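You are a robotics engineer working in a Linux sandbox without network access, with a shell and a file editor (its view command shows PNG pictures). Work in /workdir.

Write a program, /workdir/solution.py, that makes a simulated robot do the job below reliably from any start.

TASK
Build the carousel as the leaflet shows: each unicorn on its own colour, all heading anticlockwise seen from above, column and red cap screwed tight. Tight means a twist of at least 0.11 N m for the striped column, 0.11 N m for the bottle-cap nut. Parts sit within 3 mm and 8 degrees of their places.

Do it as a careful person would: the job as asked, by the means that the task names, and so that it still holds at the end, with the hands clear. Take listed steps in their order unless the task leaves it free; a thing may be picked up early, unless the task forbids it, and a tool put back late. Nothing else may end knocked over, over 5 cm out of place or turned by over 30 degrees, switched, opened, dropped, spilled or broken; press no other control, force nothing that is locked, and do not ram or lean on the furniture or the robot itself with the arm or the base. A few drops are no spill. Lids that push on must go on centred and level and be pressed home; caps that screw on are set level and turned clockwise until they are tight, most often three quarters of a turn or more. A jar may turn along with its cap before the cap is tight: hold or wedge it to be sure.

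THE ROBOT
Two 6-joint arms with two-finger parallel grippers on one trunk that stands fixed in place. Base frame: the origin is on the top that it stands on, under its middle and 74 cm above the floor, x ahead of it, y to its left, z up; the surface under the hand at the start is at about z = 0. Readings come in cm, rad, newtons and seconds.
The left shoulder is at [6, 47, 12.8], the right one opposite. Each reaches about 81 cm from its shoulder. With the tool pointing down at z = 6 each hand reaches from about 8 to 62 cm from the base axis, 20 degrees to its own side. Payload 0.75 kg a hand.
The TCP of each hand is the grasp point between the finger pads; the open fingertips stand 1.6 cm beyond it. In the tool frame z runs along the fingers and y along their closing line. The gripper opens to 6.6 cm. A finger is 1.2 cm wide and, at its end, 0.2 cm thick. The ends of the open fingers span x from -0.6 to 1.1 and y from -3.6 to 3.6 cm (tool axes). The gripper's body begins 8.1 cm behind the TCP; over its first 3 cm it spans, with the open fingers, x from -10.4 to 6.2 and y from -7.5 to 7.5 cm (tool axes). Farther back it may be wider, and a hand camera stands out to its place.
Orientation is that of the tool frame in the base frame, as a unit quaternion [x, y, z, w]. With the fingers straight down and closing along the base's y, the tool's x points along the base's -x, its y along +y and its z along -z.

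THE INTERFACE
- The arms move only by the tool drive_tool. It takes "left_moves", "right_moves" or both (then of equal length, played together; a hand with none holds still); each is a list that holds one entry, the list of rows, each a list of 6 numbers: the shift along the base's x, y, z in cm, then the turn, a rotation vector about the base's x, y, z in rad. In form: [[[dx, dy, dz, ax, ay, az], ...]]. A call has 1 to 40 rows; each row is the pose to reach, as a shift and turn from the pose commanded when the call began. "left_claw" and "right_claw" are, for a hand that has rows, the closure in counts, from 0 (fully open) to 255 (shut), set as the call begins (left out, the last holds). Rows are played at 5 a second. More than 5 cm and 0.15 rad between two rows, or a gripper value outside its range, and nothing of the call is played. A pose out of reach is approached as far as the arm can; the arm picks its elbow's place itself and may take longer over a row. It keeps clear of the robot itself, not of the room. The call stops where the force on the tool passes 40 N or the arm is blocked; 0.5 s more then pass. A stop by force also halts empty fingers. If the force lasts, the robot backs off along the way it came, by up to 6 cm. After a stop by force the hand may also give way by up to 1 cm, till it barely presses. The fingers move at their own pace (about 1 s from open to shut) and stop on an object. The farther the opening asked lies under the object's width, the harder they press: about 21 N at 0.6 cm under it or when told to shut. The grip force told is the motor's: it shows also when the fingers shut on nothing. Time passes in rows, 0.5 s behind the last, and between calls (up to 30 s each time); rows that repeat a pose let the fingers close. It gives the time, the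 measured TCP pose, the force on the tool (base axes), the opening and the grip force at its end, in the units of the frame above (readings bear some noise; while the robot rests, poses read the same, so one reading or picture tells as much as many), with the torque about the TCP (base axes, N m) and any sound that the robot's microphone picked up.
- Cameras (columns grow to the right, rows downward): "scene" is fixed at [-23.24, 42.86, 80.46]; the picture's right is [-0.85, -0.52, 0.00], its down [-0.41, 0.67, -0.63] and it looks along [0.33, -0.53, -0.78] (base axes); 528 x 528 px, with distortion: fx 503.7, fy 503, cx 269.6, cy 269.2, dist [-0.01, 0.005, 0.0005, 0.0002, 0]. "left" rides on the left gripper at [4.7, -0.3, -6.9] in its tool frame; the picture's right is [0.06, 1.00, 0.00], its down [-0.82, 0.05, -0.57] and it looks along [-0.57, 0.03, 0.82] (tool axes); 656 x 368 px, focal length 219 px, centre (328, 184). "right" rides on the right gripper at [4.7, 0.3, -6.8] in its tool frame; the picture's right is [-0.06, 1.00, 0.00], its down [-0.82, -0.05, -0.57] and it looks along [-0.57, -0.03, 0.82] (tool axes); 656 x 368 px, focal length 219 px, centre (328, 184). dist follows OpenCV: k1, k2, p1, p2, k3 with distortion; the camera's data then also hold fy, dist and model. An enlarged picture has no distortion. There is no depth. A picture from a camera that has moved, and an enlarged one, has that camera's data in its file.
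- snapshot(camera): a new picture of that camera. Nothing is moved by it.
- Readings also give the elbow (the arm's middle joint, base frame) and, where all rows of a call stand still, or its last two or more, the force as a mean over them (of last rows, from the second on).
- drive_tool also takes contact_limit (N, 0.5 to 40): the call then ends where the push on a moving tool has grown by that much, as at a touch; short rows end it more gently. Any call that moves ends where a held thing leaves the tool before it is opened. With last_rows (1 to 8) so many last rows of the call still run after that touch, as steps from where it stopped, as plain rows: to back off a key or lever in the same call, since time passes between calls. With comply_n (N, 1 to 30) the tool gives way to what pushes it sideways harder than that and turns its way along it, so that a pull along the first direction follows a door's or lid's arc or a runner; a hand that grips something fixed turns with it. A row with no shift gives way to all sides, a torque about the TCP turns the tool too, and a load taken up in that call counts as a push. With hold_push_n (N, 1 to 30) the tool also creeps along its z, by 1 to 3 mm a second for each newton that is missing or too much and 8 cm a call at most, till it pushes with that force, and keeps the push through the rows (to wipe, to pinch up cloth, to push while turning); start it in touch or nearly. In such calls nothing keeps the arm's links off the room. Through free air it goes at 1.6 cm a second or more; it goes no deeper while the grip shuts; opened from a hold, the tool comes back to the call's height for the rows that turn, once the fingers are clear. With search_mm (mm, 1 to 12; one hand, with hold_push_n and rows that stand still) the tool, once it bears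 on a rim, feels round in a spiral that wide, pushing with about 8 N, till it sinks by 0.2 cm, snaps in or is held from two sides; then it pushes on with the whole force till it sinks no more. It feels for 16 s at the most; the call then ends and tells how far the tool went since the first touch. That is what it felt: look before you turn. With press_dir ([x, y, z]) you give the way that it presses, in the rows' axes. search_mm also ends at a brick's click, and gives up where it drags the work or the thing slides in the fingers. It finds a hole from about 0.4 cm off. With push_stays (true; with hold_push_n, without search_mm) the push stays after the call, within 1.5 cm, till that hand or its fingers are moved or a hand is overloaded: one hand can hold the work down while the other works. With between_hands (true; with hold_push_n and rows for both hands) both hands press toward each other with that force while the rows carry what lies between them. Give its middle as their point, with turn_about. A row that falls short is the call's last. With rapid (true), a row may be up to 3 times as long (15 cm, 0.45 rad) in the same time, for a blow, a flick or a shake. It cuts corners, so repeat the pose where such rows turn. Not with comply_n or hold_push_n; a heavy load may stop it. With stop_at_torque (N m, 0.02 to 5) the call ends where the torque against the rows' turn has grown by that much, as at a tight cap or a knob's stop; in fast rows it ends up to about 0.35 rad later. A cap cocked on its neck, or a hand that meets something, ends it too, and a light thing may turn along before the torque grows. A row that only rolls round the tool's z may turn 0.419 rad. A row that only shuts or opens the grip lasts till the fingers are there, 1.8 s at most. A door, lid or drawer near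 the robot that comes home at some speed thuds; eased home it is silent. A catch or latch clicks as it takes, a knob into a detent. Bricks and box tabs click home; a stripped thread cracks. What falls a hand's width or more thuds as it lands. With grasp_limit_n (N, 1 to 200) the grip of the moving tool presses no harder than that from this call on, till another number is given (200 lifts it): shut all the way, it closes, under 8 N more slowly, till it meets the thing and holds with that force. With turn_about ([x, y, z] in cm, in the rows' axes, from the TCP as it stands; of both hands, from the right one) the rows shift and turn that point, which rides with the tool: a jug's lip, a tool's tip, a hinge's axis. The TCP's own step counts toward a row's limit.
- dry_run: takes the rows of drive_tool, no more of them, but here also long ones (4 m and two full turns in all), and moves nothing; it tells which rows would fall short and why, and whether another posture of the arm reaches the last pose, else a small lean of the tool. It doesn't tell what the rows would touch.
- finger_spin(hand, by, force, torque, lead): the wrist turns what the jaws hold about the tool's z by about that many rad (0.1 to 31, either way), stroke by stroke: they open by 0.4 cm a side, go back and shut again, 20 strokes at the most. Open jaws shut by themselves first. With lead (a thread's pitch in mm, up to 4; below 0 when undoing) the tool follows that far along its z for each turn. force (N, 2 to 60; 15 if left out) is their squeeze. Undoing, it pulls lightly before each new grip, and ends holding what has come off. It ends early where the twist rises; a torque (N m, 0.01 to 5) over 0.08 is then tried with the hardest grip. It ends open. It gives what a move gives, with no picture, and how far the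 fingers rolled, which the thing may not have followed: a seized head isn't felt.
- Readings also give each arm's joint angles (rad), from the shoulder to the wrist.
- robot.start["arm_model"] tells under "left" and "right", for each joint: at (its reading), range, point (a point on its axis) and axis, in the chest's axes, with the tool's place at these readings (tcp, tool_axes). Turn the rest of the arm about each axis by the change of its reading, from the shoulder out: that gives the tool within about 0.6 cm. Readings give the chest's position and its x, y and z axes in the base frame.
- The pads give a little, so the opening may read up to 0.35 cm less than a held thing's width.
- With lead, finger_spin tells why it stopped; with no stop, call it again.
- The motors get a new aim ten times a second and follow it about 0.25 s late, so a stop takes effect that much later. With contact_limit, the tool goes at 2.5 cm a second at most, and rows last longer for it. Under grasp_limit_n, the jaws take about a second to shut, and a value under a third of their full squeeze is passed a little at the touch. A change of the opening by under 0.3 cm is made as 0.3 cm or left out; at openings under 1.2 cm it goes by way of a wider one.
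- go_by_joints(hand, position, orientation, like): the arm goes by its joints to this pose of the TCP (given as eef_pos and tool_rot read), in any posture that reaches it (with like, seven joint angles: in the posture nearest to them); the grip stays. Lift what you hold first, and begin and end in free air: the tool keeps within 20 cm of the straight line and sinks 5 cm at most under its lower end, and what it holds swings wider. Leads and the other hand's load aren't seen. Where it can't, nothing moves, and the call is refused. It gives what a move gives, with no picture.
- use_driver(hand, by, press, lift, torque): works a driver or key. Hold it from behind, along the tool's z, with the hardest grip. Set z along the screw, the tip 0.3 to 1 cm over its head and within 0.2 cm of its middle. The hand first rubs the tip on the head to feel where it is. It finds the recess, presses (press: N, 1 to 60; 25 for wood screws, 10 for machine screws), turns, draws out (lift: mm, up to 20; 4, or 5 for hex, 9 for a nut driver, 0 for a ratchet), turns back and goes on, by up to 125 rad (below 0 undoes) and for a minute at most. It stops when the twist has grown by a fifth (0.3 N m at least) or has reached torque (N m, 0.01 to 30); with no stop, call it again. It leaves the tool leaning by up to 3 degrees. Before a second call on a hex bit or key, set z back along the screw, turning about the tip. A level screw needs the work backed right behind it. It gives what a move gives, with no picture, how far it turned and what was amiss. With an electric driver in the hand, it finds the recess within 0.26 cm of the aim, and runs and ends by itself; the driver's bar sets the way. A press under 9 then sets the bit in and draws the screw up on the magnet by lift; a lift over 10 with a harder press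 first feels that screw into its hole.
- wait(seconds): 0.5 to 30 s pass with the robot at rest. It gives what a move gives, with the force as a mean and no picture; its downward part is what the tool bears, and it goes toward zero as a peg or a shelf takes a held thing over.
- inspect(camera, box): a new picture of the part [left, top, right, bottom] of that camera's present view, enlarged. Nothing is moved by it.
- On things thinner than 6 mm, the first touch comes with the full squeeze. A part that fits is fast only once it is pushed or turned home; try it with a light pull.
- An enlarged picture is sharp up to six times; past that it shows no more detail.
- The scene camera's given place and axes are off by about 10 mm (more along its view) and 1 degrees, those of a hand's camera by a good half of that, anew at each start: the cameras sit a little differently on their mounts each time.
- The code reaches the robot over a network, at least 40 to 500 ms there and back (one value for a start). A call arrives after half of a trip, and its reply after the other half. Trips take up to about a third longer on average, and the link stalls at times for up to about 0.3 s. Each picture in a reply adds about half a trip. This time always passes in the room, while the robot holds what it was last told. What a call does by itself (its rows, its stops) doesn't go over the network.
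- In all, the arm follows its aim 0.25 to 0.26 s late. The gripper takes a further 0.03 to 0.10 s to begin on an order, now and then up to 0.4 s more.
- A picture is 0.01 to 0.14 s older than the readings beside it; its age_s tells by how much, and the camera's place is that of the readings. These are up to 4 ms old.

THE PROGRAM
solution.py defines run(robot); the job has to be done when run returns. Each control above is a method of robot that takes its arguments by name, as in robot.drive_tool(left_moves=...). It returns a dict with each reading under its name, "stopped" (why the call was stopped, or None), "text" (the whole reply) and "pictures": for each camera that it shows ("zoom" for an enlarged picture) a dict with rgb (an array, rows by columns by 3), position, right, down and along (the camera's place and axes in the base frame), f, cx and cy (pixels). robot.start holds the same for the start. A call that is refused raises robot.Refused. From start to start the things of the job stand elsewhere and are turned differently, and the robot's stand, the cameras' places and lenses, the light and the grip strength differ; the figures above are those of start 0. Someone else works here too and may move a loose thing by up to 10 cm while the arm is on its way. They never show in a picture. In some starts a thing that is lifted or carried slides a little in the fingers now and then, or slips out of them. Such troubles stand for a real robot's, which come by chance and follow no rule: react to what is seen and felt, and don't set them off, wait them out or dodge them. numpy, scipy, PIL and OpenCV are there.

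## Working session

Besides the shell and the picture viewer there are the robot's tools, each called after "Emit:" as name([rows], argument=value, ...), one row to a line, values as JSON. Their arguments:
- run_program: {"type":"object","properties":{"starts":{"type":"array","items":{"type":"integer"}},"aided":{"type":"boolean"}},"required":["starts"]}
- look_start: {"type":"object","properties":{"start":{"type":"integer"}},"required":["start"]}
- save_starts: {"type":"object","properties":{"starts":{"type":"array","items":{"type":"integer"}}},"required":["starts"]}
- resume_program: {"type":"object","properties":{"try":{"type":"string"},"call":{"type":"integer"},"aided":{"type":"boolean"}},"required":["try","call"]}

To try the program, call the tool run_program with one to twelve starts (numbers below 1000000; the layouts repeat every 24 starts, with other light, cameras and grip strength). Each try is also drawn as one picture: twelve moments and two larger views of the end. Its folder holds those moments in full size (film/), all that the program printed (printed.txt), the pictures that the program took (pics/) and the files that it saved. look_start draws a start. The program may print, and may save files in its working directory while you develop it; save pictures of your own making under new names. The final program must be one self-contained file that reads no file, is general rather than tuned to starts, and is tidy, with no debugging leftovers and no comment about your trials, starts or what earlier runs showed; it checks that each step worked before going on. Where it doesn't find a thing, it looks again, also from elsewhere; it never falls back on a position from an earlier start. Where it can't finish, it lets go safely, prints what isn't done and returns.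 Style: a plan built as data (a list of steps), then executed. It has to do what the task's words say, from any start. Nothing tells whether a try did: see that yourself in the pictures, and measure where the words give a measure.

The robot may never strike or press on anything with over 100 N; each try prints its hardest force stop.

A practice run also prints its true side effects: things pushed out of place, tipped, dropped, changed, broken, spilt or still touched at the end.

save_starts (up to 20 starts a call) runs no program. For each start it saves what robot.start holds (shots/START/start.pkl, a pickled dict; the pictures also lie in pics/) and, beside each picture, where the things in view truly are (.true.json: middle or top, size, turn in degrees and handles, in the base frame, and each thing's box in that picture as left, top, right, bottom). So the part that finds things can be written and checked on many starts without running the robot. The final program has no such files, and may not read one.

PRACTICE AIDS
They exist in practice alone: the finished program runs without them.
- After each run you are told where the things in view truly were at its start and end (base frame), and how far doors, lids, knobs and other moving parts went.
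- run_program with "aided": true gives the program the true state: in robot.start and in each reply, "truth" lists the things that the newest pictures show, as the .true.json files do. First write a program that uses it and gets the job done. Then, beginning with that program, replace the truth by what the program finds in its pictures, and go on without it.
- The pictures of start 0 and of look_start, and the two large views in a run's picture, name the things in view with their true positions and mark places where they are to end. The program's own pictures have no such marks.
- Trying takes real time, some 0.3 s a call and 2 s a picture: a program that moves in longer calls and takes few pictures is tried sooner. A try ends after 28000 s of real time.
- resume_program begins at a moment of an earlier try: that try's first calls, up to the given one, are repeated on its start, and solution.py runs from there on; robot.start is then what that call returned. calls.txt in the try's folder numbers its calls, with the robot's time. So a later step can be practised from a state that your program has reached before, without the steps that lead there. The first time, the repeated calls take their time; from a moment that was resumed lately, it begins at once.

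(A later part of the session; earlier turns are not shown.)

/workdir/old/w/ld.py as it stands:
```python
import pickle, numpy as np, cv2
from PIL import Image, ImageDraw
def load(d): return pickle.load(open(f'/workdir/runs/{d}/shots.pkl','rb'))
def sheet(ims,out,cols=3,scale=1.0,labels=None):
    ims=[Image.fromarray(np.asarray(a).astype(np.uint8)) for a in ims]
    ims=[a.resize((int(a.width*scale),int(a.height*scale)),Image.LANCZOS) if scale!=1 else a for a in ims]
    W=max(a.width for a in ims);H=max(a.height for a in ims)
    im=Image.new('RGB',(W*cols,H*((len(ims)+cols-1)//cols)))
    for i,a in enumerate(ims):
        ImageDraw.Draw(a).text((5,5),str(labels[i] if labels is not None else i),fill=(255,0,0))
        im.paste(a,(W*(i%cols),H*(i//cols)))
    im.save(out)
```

```bash
cd /workdir/w; head -20 vv.py; echo ----; cat ld.py | head -30; awk '/== cap on/{f=1} /== cap scr/{f=0} f' ../runs/077_start147/log.txt | grep -vE "relax|clears_itself" | cut -c1-190 | tail -16
```

```text
exec(open('/workdir/w/lb.py').read())
# vv.py scale cols run/idx[:names] ...
ims=[]; L=[]; DD={}
for a in sys.argv[3:]:
    r,_,a=a.partition('/'); i,_,n=a.partition(':')
    if r not in DD: DD[r]=load(os.path.basename(sorted(glob.glob(f'/workdir/runs/{r}' if '_' in r else f'/workdir/runs/*_start{r}'))[-1]))
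    D=DD[r]
    if n: im,t=overlay(D,int(i),n.split(','),mask=False)
    else: im,t=D['shots'][int(i)]['rgb'],i
    ims.append(im); L.append(r+'/'+t)
sheet(ims,'a.png',int(sys.argv[2]),float(sys.argv[1]),L)
----
import pickle, numpy as np, cv2
from PIL import Image, ImageDraw
import zlib
def load(d):
    D=pickle.load(open(f'/workdir/runs/{d}/shots.pkl','rb'))
    if 'shots' not in D:
        D['shots']=[]; f=open(f'/workdir/runs/{d}/stream.pkl','rb')
        while f.peek(1):
            s=pickle.load(f); s['rgb']=cv2.imdecode(s['rgb'],1); s['covered']=np.frombuffer(zlib.decompress(s['covered']),np.uint8); D['shots'].append(s)
    return D
def sheet(ims,out,cols=3,scale=1.0,labels=None):
    ims=[Image.fromarray(np.asarray(a).astype(np.uint8)) for a in ims]
    ims=[a.resize((int(a.width*scale),int(a.height*scale)),Image.LANCZOS) if scale!=1 else a for a in ims]
    W=max(a.width for a in ims);H=max(a.height for a in ims)
    im=Image.new('RGB',(W*cols,H*((len(ims)+cols-1)//cols)))
    for i,a in enumerate(ims):
        ImageDraw.Draw(a).text((5,5),str(labels[i] if labels is not None else i),fill=(255,0,0))
        im.paste(a,(W*(i%cols),H*(i//cols)))
    im.save(out)
911 c405 check_load 1x[#97 sh 1.00 sup 44 d [0.04, 0.01, 0.06] [-0.3, -0.2, 0.2]] part [23.89, 32.84, 4.99] yaw 0.1 tilt [0.0, 0.1] 
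916 c407 check_load 1x[#98 sh 0.95 sup 43 d [-0.0, 0.01, 0.02] [-0.1, -0.1, 0.0]] part [16.3, -0.64, 20.97] yaw -88.2 tilt [0.1, 0.7] 
918 c408 settle n1 [-0.03, 0.25, -0.11] [0.2, -0.0, 0.0]
921 c409 watch [7.3, -10.8, 25.6] [0.42, 0.45, -0.79]
921 c410 register True 5x[#99 sh 0.66 sup 88 d [-0.41, -0.37, 0.4] [0.2, -0.0, 0.0]]
921 c411 register True 1x[#100 sh 0.78 sup 181 d [-0.0, -0.33, -0.23] [0.2, 0.0, 0.0]]
921 c411 measure 1x[#99,100 sh 0.98 sup 79 d [-0.09, -0.0, 0.16] [-0.6, -1.5, 0.4]] off [0.12, 0.01, 1.79] [-0.7, -1.7, -44.9]
924 c412 settle n1 [-0.1, -0.06, -0.01] [0.0, 0.0, -0.0]
924 c412 line_up 
928 c414 press_to True to -0.37 at 0.55 F [0.7, -8.7, 12.5] M [0.39, 0.01, 0.12] open 2.9
928 c414 gets_home True off [0.06, -0.23, 0.55] [-1.0, -0.9, -45.2]
928 c414 insert [0.06, -0.23, 0.55] [-1.0, -0.9, -45.2] F [0.7, -8.7, 12.5] M [0.39, 0.01, 0.12] open 2.9
944 c419 watch [26.2, -3.2, 22.9] [-0.38, 0.09, -0.92]
944 c420 register True 1x[#101 sh 0.81 sup 138 d [0.13, -0.0, 0.11] [0.6, 0.1, -0.0]]
944 c420 fit_seated 0.73 [0.03, 0.01, -0.01] [0.2, 2.3, 0.0]
944 c420 check_seat cap 1x[#101 sh 0.73 sup 49 d [0.03, 0.01, -0.01] [0.2, 2.3, 0.0]] [16.44, -0.91, 18.56] yaw -88.3 tilt [0.1, -0.5]  base 
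```

```bash
cd /workdir/w; python vv.py 1 2 077_start146/103:cap,canopy,column 077_start146/104:cap,canopy,column 077_start147/99:cap,canopy,column 077_start147/100:cap,canopy,column && echo ok
```

```text
ok
```

View /workdir/w/a.png

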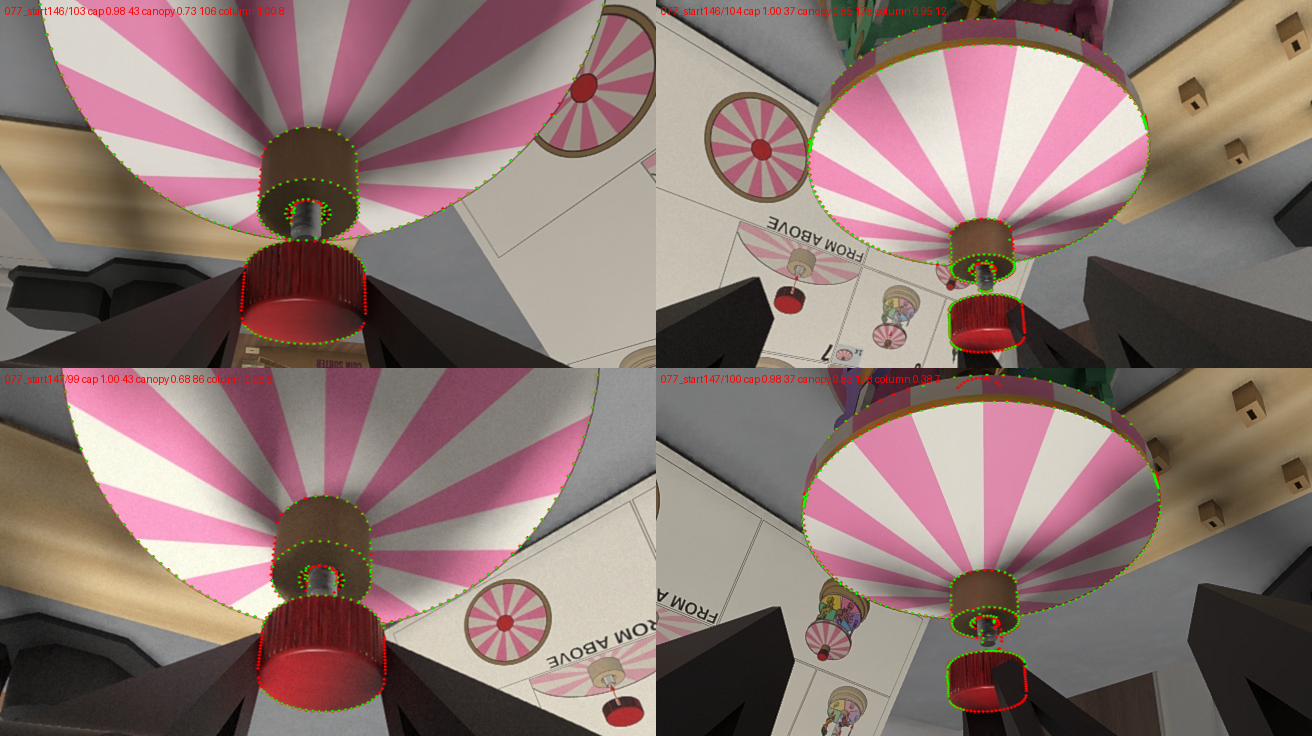

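```bash
cd /workdir/runs; for r in 053_start50 057_start98 062_start122 077_start146 077_start148; do echo "== $r"; grep "search cap" $r/log.txt | head -1 | cut -c1-120;  awk '/== cap on/{f=1} /== cap scr/{f=0} f' $r/log.txt | grep -E "choose|take|insert|PRINT|FAILED|STOPPED|settle n[3-9]" | cut -c1-170;  awk '/== cap on/{f=1} /== cap scr/{f=0} f' $r/log.txt | grep -c "clears_itself NO"; done
```

```text
== 053_start50
196 c78 search cap 7 [0.91, 0.81] [8.37, 33.98, -0.16] yaw -0.0 tilt [3.4, -2.2] 
928 c413 choose 1.7 left cap
950 c421 take left cap grip [0.82, 0.0, 1.88] [-0.5, -0.0, -0.87] F [-1.2, 1.1, 1.0] M [0.1, -0.04, 0.03] open 2.92
976 c435 insert [-0.06, -0.11, 0.39] [-0.2, -0.5, -75.0] F [2.4, -6.2, 8.9] M [0.35, 0.09, -0.08] open 2.92
17
== 057_start98
161 c72 search cap 4 [0.62, 0.81] [8.25, 33.91, 0.04] yaw 0.0 tilt [10.8, 0.9] 
886 c409 choose 2.4 left cap
904 c418 take left cap grip [0.8, -0.0, 1.84] [-0.5, 0.0, -0.87] F [-1.9, -0.3, 1.7] M [0.14, -0.02, 0.04] open 2.91
931 c433 insert [0.07, -0.12, 0.38] [0.7, -1.0, -164.9] F [-0.8, -1.0, 4.2] M [-0.32, -0.22, 0.03] open 2.88
4
== 062_start122
161 c72 search cap 4 [0.87, 0.84] [8.46, 33.82, -0.17] yaw -0.0 tilt [6.3, 4.3] 
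965 c430 choose 2.0 left cap
986 c440 take left cap grip [0.85, 0.0, 1.83] [-0.6, -0.0, -0.8] F [0.2, -1.9, -0.1] M [-0.12, -0.04, -0.04] open 2.91
1008 c451 insert [-0.03, -0.13, 0.39] [-0.1, -0.8, -75.1] F [0.3, 0.1, 2.3] M [-0.46, -0.26, 0.07] open 2.91
5
== 077_start146
153 c70 search cap 4 [0.86, 0.83] [8.58, 33.66, -0.31] yaw 0.0 tilt [3.3, 3.4] 
842 c428 choose -9.0 None None
842 c428 choose -9.0 None None
842 c428 PRINT Trouble: no hand can get at the cap.
860 c458 choose 1.1 left cap
878 c467 take left cap grip [0.84, -0.0, 1.77] [-0.6, 0.0, -0.8] F [0.3, 2.2, -0.6] M [-0.26, 0.04, 0.0] open 2.91
905 c480 insert [-0.01, -0.29, 0.61] [-1.0, -1.3, -75.0] F [-0.1, -1.5, 6.3] M [-0.26, -0.16, 0.07] open 2.88
907 c481 STOPPED left ['put_on', 'release', 'let_go', 'set_opening', 'command'] None F [-2.0, 7.9, -5.5] M [-0.31, -0.06, 0.08] open 4.59 ['heard: thud, thud']
908 c482 STOPPED left ['put_on', 'release', 'rise', 'play', 'command'] None F [-0.8, 4.3, -6.8] M [-0.35, -0.07, 0.05] open 4.59 ['heard: thud']
921 c488 check_seat FAILED the cap does not sit in its place 4x[#106 sh 0.00 sup 0 d [0.0, 0.0, 0.0] [0.0, -0.0, -0.0]]
921 c488 PRINT Trouble: the cap does not sit in its place.
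939 c499 choose 1.8 left cap
944 c501 refit FAILED the cap is not where it was 17x[#111 sh 0.03 sup 2 d [0.01, -0.12, 0.02] [0.3, 0.3, -0.0]]
944 c501 take FAILED the cap is not where it was 
944 c501 PRINT Trouble: the cap is not where it was.
964 c512 choose 1.9 left cap
968 c514 refit FAILED the cap is not where it was 17x[#116 sh 0.02 sup 1 d [0.05, 0.13, -0.03] [-0.7, 0.3, -0.0]]
968 c514 take FAILED the cap is not where it was 
968 c514 PRINT Trouble: the cap is not where it was.
987 c525 choose 1.7 left cap
993 c527 refit FAILED the cap is not where it was 17x[#121 sh 0.06 sup 4 d [0.13, 0.05, 0.0] [2.8, -7.7, 0.0]]
993 c527 take FAILED the cap is not where it was 
993 c527 PRINT Trouble: the cap is not where it was.
998 c530 PRINT Not done: cap on the stud; cap screwed tight; hands clear
998 c530 PRINT wall 1367 peak MB 169
78
== 077_start148
178 c71 search cap 7 [0.82, 0.77] [10.2, 32.7, -0.17] yaw -0.0 tilt [-1.6, -2.4] 
1003 c449 choose 3.4 left cap
1022 c462 settle n6 [-0.1, 0.34, 2.29] [1.6, -0.1, -0.1] q [1.31, -0.54, 2.72, -0.03, 0.92, -0.49]
1022 c462 take FAILED the left hand does not get to its place 
1022 c462 PRINT Trouble: the left hand does not get to its place.
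1036 c476 choose 2.4 left cap
1056 c486 take left cap grip [0.75, -0.0, 1.81] [-0.5, -0.0, -0.87] F [-0.3, 0.6, -0.3] M [0.05, -0.05, -0.05] open 2.94
1076 c497 insert [-0.04, -0.07, 0.39] [-1.5, 0.9, 180.0] F [1.5, -7.3, 9.6] M [0.53, 0.18, -0.1] open 2.94
6
```

```bash
cd /workdir/s; cat e_cell.py
```

```text
# ---------------------------------------------------------------- the table and the ways about it

BOARD = .6  # the top of the boards that the parts lie on

# How the left hand looks at the base: turn from its heading, elevation and distance. The right one mirrors that.
BASE_VIEWS = [(0, 60, 28), (0, 45, 38), (50, 58, 24), (0, 82, 21), (-55, 60, 24), (-130, 88, 24), (110, 80, 26),
              (0, 55, 26)]
# How it looks over its side of the table: at x and y, toward which yaw and from which elevation.
TABLE_VIEWS = [(12, 22, -90, 68), (10, 25, -175, 60), (12, 26, 90, 75), (18, 24, -5, 60)]


class Cell:
    """Both arms, and what is known of the parts on the table."""

    def __init__(self, robot):
        readings = dict(robot.start)
        self.arms = [Arm(robot, readings, side) for side in ('left', 'right')]
        self.base, self.deck, self.canopy, self.column = Base(), Deck(), Canopy(), Column()
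        self.unicorns, self.cap, self.spacer = [Unicorn(colour) for colour in COLOURS], Cap(), Spacer()
        self.parts = [self.base, self.deck, self.canopy, self.column, *self.unicorns, self.cap, self.spacer]
        self.fixtures = [Trunk()]
        self.fixtures[0].T = pose()
        self.built = [self.base]

    def other(self, arm):
        return self.arms[arm is self.arms[0]]

    def known(self, *but):
        return [part for part in self.parts + self.fixtures if part.T is not None and part not in but]

    def gauge(self, arm, opening, skip=(), moving=True):
        """A function that tells how far the hand keeps from all else at a tool pose.

        For a hand that is moving, its load, the table and the other arm count as well."""
        load = arm.load if moving else None
        cloud = [moved(part.T, part.skin) for part in self.known(load, *skip)] + [self.other(arm).body()] * moving
        own = hand_pieces(opening) + ([moved(arm.grip, load.skin)] if load else [])
        cloud, own = np.concatenate(cloud), np.concatenate(own)
        ground = BOARD + (12.4 if self.column.T is None else 1.5) if moving else -9

        def room(T):
            near, X = moved(inv(T), cloud[norm(cloud - moved(T, [0, 0, -7])) < 20]), moved(T, own)
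            leaflet = np.maximum(30 + X[:, 2] / 3 - X[:, 0], X[:, 2] - 27.5).min()
            gaps = [4, X[:, 2].min() - ground, leaflet if leaflet > 1 else np.exp((leaflet - 1) / 6)]
            if len(near):
                gaps.append(hand_distance(near, opening).min())
                gaps += [load.distance(moved(inv(arm.grip), near)).min()] if load else []
            return min(gaps)
        return room

    def rest_pose(self, arm):
        return hand_pose((19, 28 * arm.sign, 24), -70 * arm.sign)

    def way(self, arm, goal, room):
        """Joint readings along a short way to the goal that keeps clear of everything, or None."""
        start = arm.q
        ends = [(end[:3, 3], room(end)) for end in (arm.tool_at(start), arm.tool_at(goal))]

        @cache
        def sweep(a, b):
            """The least share of the wanted gap that the hand keeps from a to b, and its path, slow where narrow."""
            worst, path, done, rows, gap = 1, [], 0, arm.rows(a, b), room(arm.tool_at(np.array(a)))
            while done < rows and worst > .3 and norm(np.subtract(b, a)) > .01:
                done = min(done + np.clip(gap / 2.5, .35, 1), rows)
                path.append(a + np.subtract(b, a) * done / rows)
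                there = arm.tool_at(path[-1])
                gap, wanted = room(there), min(2.5, *(.8 * had + .2 * norm(there[:3, 3] - end) for end, had in ends))
                worst = min(worst, (gap + .01) / (max(wanted, 0) + .01))
            return worst, path

        def around(q, *distances):
            """Postures above and beside this one, each after the cost of going there."""
            steps = [far * way for far in distances for way in (UP, *unit(ring(6) + .6 * UP))[:7 if far else 1]]
            return [(2 * norm(step) - step[2], tuple(p)) for step in steps
                    for p in [arm.solve(shifted(arm.tool_at(q), step), q)] if p is not None]

        best, way, first, last = .3, None, around(start, 0, 2, 4, 8, 13), around(goal, 0, 2, 4, 8, 13)
        vias = [(0, []), (15, [tuple(arm.solve(self.rest_pose(arm)))])]
        vias += [(cost + 8, [q]) for cost, q in around((start + goal) / 2, 10)]
        for _, stops in sorted((a + b + c, [tuple(start), p, *via, q, tuple(goal)])
                               for a, p in first for b, q in last for c, via in vias):
            legs = list(zip(stops, stops[1:]))
            if best < 1 and all(sweep(*leg)[0] > best for leg in legs[-1:] + legs):
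                best, way = min(sweep(*leg)[0] for leg in legs), [q for leg in legs for q in sweep(*leg)[1]] or [goal]
        return way

    def travel(self, arm, T, opening=None):
        """Takes the hand to T through free air."""
        goal = arm.solve(T)
        way = None if goal is None else self.way(arm, goal, self.gauge(arm, opening or arm.opening))
        if way is None:
            raise Trouble(f'there is no free way for the {arm.side} hand')
        arm.trim *= 0
        if arm.play(way, opening=opening) or norm(gap_to(arm.tool, T)[:3]) > 3.5:
            raise Trouble(f'the {arm.side} hand was held up on its way')

    def rest(self, arm):
        if norm(gap_to(arm.tool, self.rest_pose(arm))) > 3:
            self.travel(arm, self.rest_pose(arm))

    def free(self, arm, poses, gap=1.5):
        """Those of the tool poses that the hand can take."""
        room = self.gauge(arm, OPEN)
        return (T for T in poses if room(T) > gap and arm.solve(T) is not None)

    # ------------------------------------------------------------ seeing

    def look(self, arm, at=None):
        """A view with the other hand masked as well."""
        view, other = arm.look(at), self.other(arm)
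        for piece in hand_pieces(other.opening):
            view.cover(moved(other.tool, piece))
        return view

    def outline(self, parts, T):
        """The outline of these parts in the frame T, without what other parts hide, as a function of the eye."""
        bodies = [(part, inv(T) @ part.T) for part in self.known()]

        def outline(eye):
            edges = []
            for part, local in bodies:
                if part in parts:
                    own = merged([edge.moved(local) for edge in part.outline(moved(inv(local), eye))])
                    X = np.concatenate([edge.X for edge in own])
                    hidden = np.any([other.hides(moved(inv(L), X), moved(inv(L), eye), .04)
                                     for other, L in bodies if other is not part], axis=0)
                    for edge, gone in zip(own, np.split(hidden, np.cumsum([len(edge.X) for edge in own]))):
                        edge.shown &= ~gone
                    edges += own
            return edges
        return outline

    def put(self, part, T):
        """Notes a part's new pose. What is built moves as one."""
        if part in self.built and part.T is not None:
            move = T @ inv(part.T)
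            for other in self.built:
                other.T = move @ other.T
        part.T = T

    def search(self, views, part, low, high):
        """The best pose of a part between two corners of the table, and how well the views bear it out."""
        built = part in self.built
        others = [other for other in self.known(part, *self.built * built) if other.broad]
        best, was, level = (0, 0, None), part.T, part.level if built else BOARD - .1
        for score, guess in candidates(views, part, (*low, level), (*high, level), others):
            self.put(part, guess)
            outline = self.outline([part], guess)
            near = [view for view in views if view.sees(view.project(part.frame(0))).mean() > .4]
            if near and score > .5 * best[1]:
                starts = [guess @ yawed(turn) for turn in ((0, -12, 12, 180) if len(part.turns) > 1 else (0,))]
                starts += [shifted(guess, way) for way in ring(6) * max(part.size / 16, .6)]
                T = best_fit(near, outline, starts, (.7, part.slack), .7, .6).T
                fits = [Fit([view], outline, T, (.2, .02), .3) for view in near]
                share = sum(fit.support for fit in fits) / (sum(fit.sought for fit in fits) + 10)
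                best = max(best, (share, score, T), key=lambda found: found[0] ** 2 * found[1])
        self.put(part, was)
        return best

    def find_again(self, arm, part):
        """Looks for a part around where it was, from more and more sides."""
        views, middle = [], np.r_[part.place[:2], max(3, part.level * (part in self.built))]
        for turn, elevation in ((0, 62), (60, 60), (-60, 60), (180, 80)):
            views += self.views_of(arm, middle, 12 + part.size / 2, [(arm.heading(middle) + turn, elevation, 32)])
            share, _, T = self.search(views, part, middle[:2] - 12, middle[:2] + 12)
            if share > .5:
                return self.put(part, T)
        raise Trouble(f'the {part.name} is nowhere to be seen')

    def locate(self, arm):
        """Finds the carousel, which may have been pushed or turned."""
        self.find_again(arm, [part for part in self.built if part.broad][-1])

    def find_base(self, view):
        """The fit of the base in a view whose pose may be well off, or None."""
        guesses = [T for _, T in candidates([view], self.base, (8, -16, 0), (32, 16, 0), most=2)]
        fits = [Fit([view], self.base.outline, shifted(T, way), (2, (.08, .08, .001)), 1.5)
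                for T in guesses for way in (0 * UP, 1.5 * UP, -1.5 * UP)]
        return max((fit for fit in fits if fit.share > .6), key=lambda fit: fit.merit, default=None)

    def calibrate(self, _):
        """Finds the base, and each arm's flaws from how the base's look changes with the posture."""
        sightings, offs = [], []
        for arm in self.arms:
            arm.anchor()
            self.rest(arm)
        for arm in self.arms:
            arm.find_mount()
            arm.set_opening(OPEN)
            for turn, elevation, distance in BASE_VIEWS:
                middle = 2 * UP + (self.base.place if sightings else [19, 0, 0])
                yaw = arm.heading(middle) + arm.sign * turn
                for T in self.free(arm, [arm.aimed(middle, yaw, elevation, distance + more) for more in (0, 4, 8)]):
                    self.travel(arm, T)
                    view = self.look(arm, self.base.frame(3) if sightings else None)
                    arm.tint *= view.balance(middle + rings(60, (9.3, -2), (10, -2)))
                    fit = self.find_base(view)
                    if fit:
                        sightings.append((arm, view.q, inv(arm.tool_at(view.q)) @ fit.T))
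                        offs = self.adjust(sightings)
                    break
            self.rest(arm)
            own = [off for off, seen in zip(offs, sightings) if seen[0] is arm]
            if len(own) < 4 or np.median(own) > 6:
                raise Trouble(f'the {arm.side} camera does not make out the base')

    def adjust(self, sightings):
        """Sets the flaws with which all sightings show one base flat on the table. Gives how far off each one is."""
        def misses(x):
            for arm, flaws in zip(self.arms, x[:24].reshape(2, 12)):
                arm.flaws = flaws
            seen = [arm.tool_at(q) @ T for arm, q, T in sightings]
            offs = [np.r_[(T[:3, 3] - [*x[24:], 0]) / .1, T[:2, 2] / .005] for T in seen]
            return np.concatenate(offs + [x[:24] / .03])
        arm, q, T = sightings[-1]
        x = least_squares(misses, np.r_[self.arms[0].flaws, self.arms[1].flaws, moved(arm.tool_at(q), T[:3, 3])[:2]],
                          x_scale=np.repeat([.03, 1], [24, 2]), ftol=1e-3, loss='soft_l1', f_scale=1.5).x
        self.base.T = pose([*x[24:], 0])
        return norm(misses(x)[:-24].reshape(-1, 5))

    def views_of(self, arm, middle, radius, ways):
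        """Views of a level patch from these directions: yaw, elevation and distance."""
        views = []
        for yaw, elevation, distance in ways:
            poses = [arm.aimed(middle, yaw, elevation + steeper, distance + more, 20)
                     for more in (0, 4, 8) for steeper in (0, 12)]
            for T in self.free(arm, poses):
                self.travel(arm, T)
                views.append(self.look(arm, middle + ring(8) * radius))
                break
        return views

    def bare_spot(self, arm, part, avoid):
        """A pose for the part on the bare table, near where it is and far from other parts."""
        places = np.array([(x, y * arm.sign, 0) for x in range(10, 33, 2) for y in range(10, 41, 2)], float)
        radius, score = norm(part.skin[:, :2]).max(), np.zeros(len(places))
        ways = [(arm.heading(places.mean(0)) + turn, 70, 33) for turn in (0, 60)]
        for view in self.views_of(arm, (22, 25 * arm.sign, 3), 18, ways):
            uv = view.project(places[:, None] + rings(12, (radius / 2, 0), (radius + 1.5, 0)))
            score = np.maximum(score, (view.paint('grey')[view.pixels(uv)] * view.sees(uv)).mean(1))
        gaps = np.min([other.distance(moved(inv(other.T), places + UP)) for other in self.known(part)], axis=0) - radius
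        marks = np.minimum(gaps, 5) + np.minimum(norm(places - avoid.place), 14) - norm(places - part.place) / 4
        return [pose(places[k]) for k in np.argsort(-marks) if score[k] > .9 and gaps[k] > 2]

    def survey(self, parts):
        """Finds the loose parts."""
        sides = []
        for arm in self.arms:
            sides.append([view for x, y, yaw, elevation in TABLE_VIEWS
                          for view in self.views_of(arm, (x, y * arm.sign, 3), 18, [(yaw * arm.sign, elevation, 33)])])
            self.rest(arm)
        for part in parts:
            found = [(*self.search(views, part, (-8, 24 * arm.sign - 20), (40, 24 * arm.sign + 20)), arm, views)
                     for arm, views in zip(self.arms, sides)]
            share, score, part.T, arm, views = max(found, key=lambda f: f[0] ** 2 * f[1])
            if share < .4 and part.T is not None:
                ways = [(arm.heading(part.place) + turn, 55, 24) for turn in (-70, 0, 70)]
                views += self.views_of(arm, part.place + 2.5 * UP, 8, ways)
                share, score, part.T = self.search(views, part, part.place[:2] - 10, part.place[:2] + 10)
            if share < .2:
                raise Trouble(f'the {part.name} is nowhere to be seen')
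```

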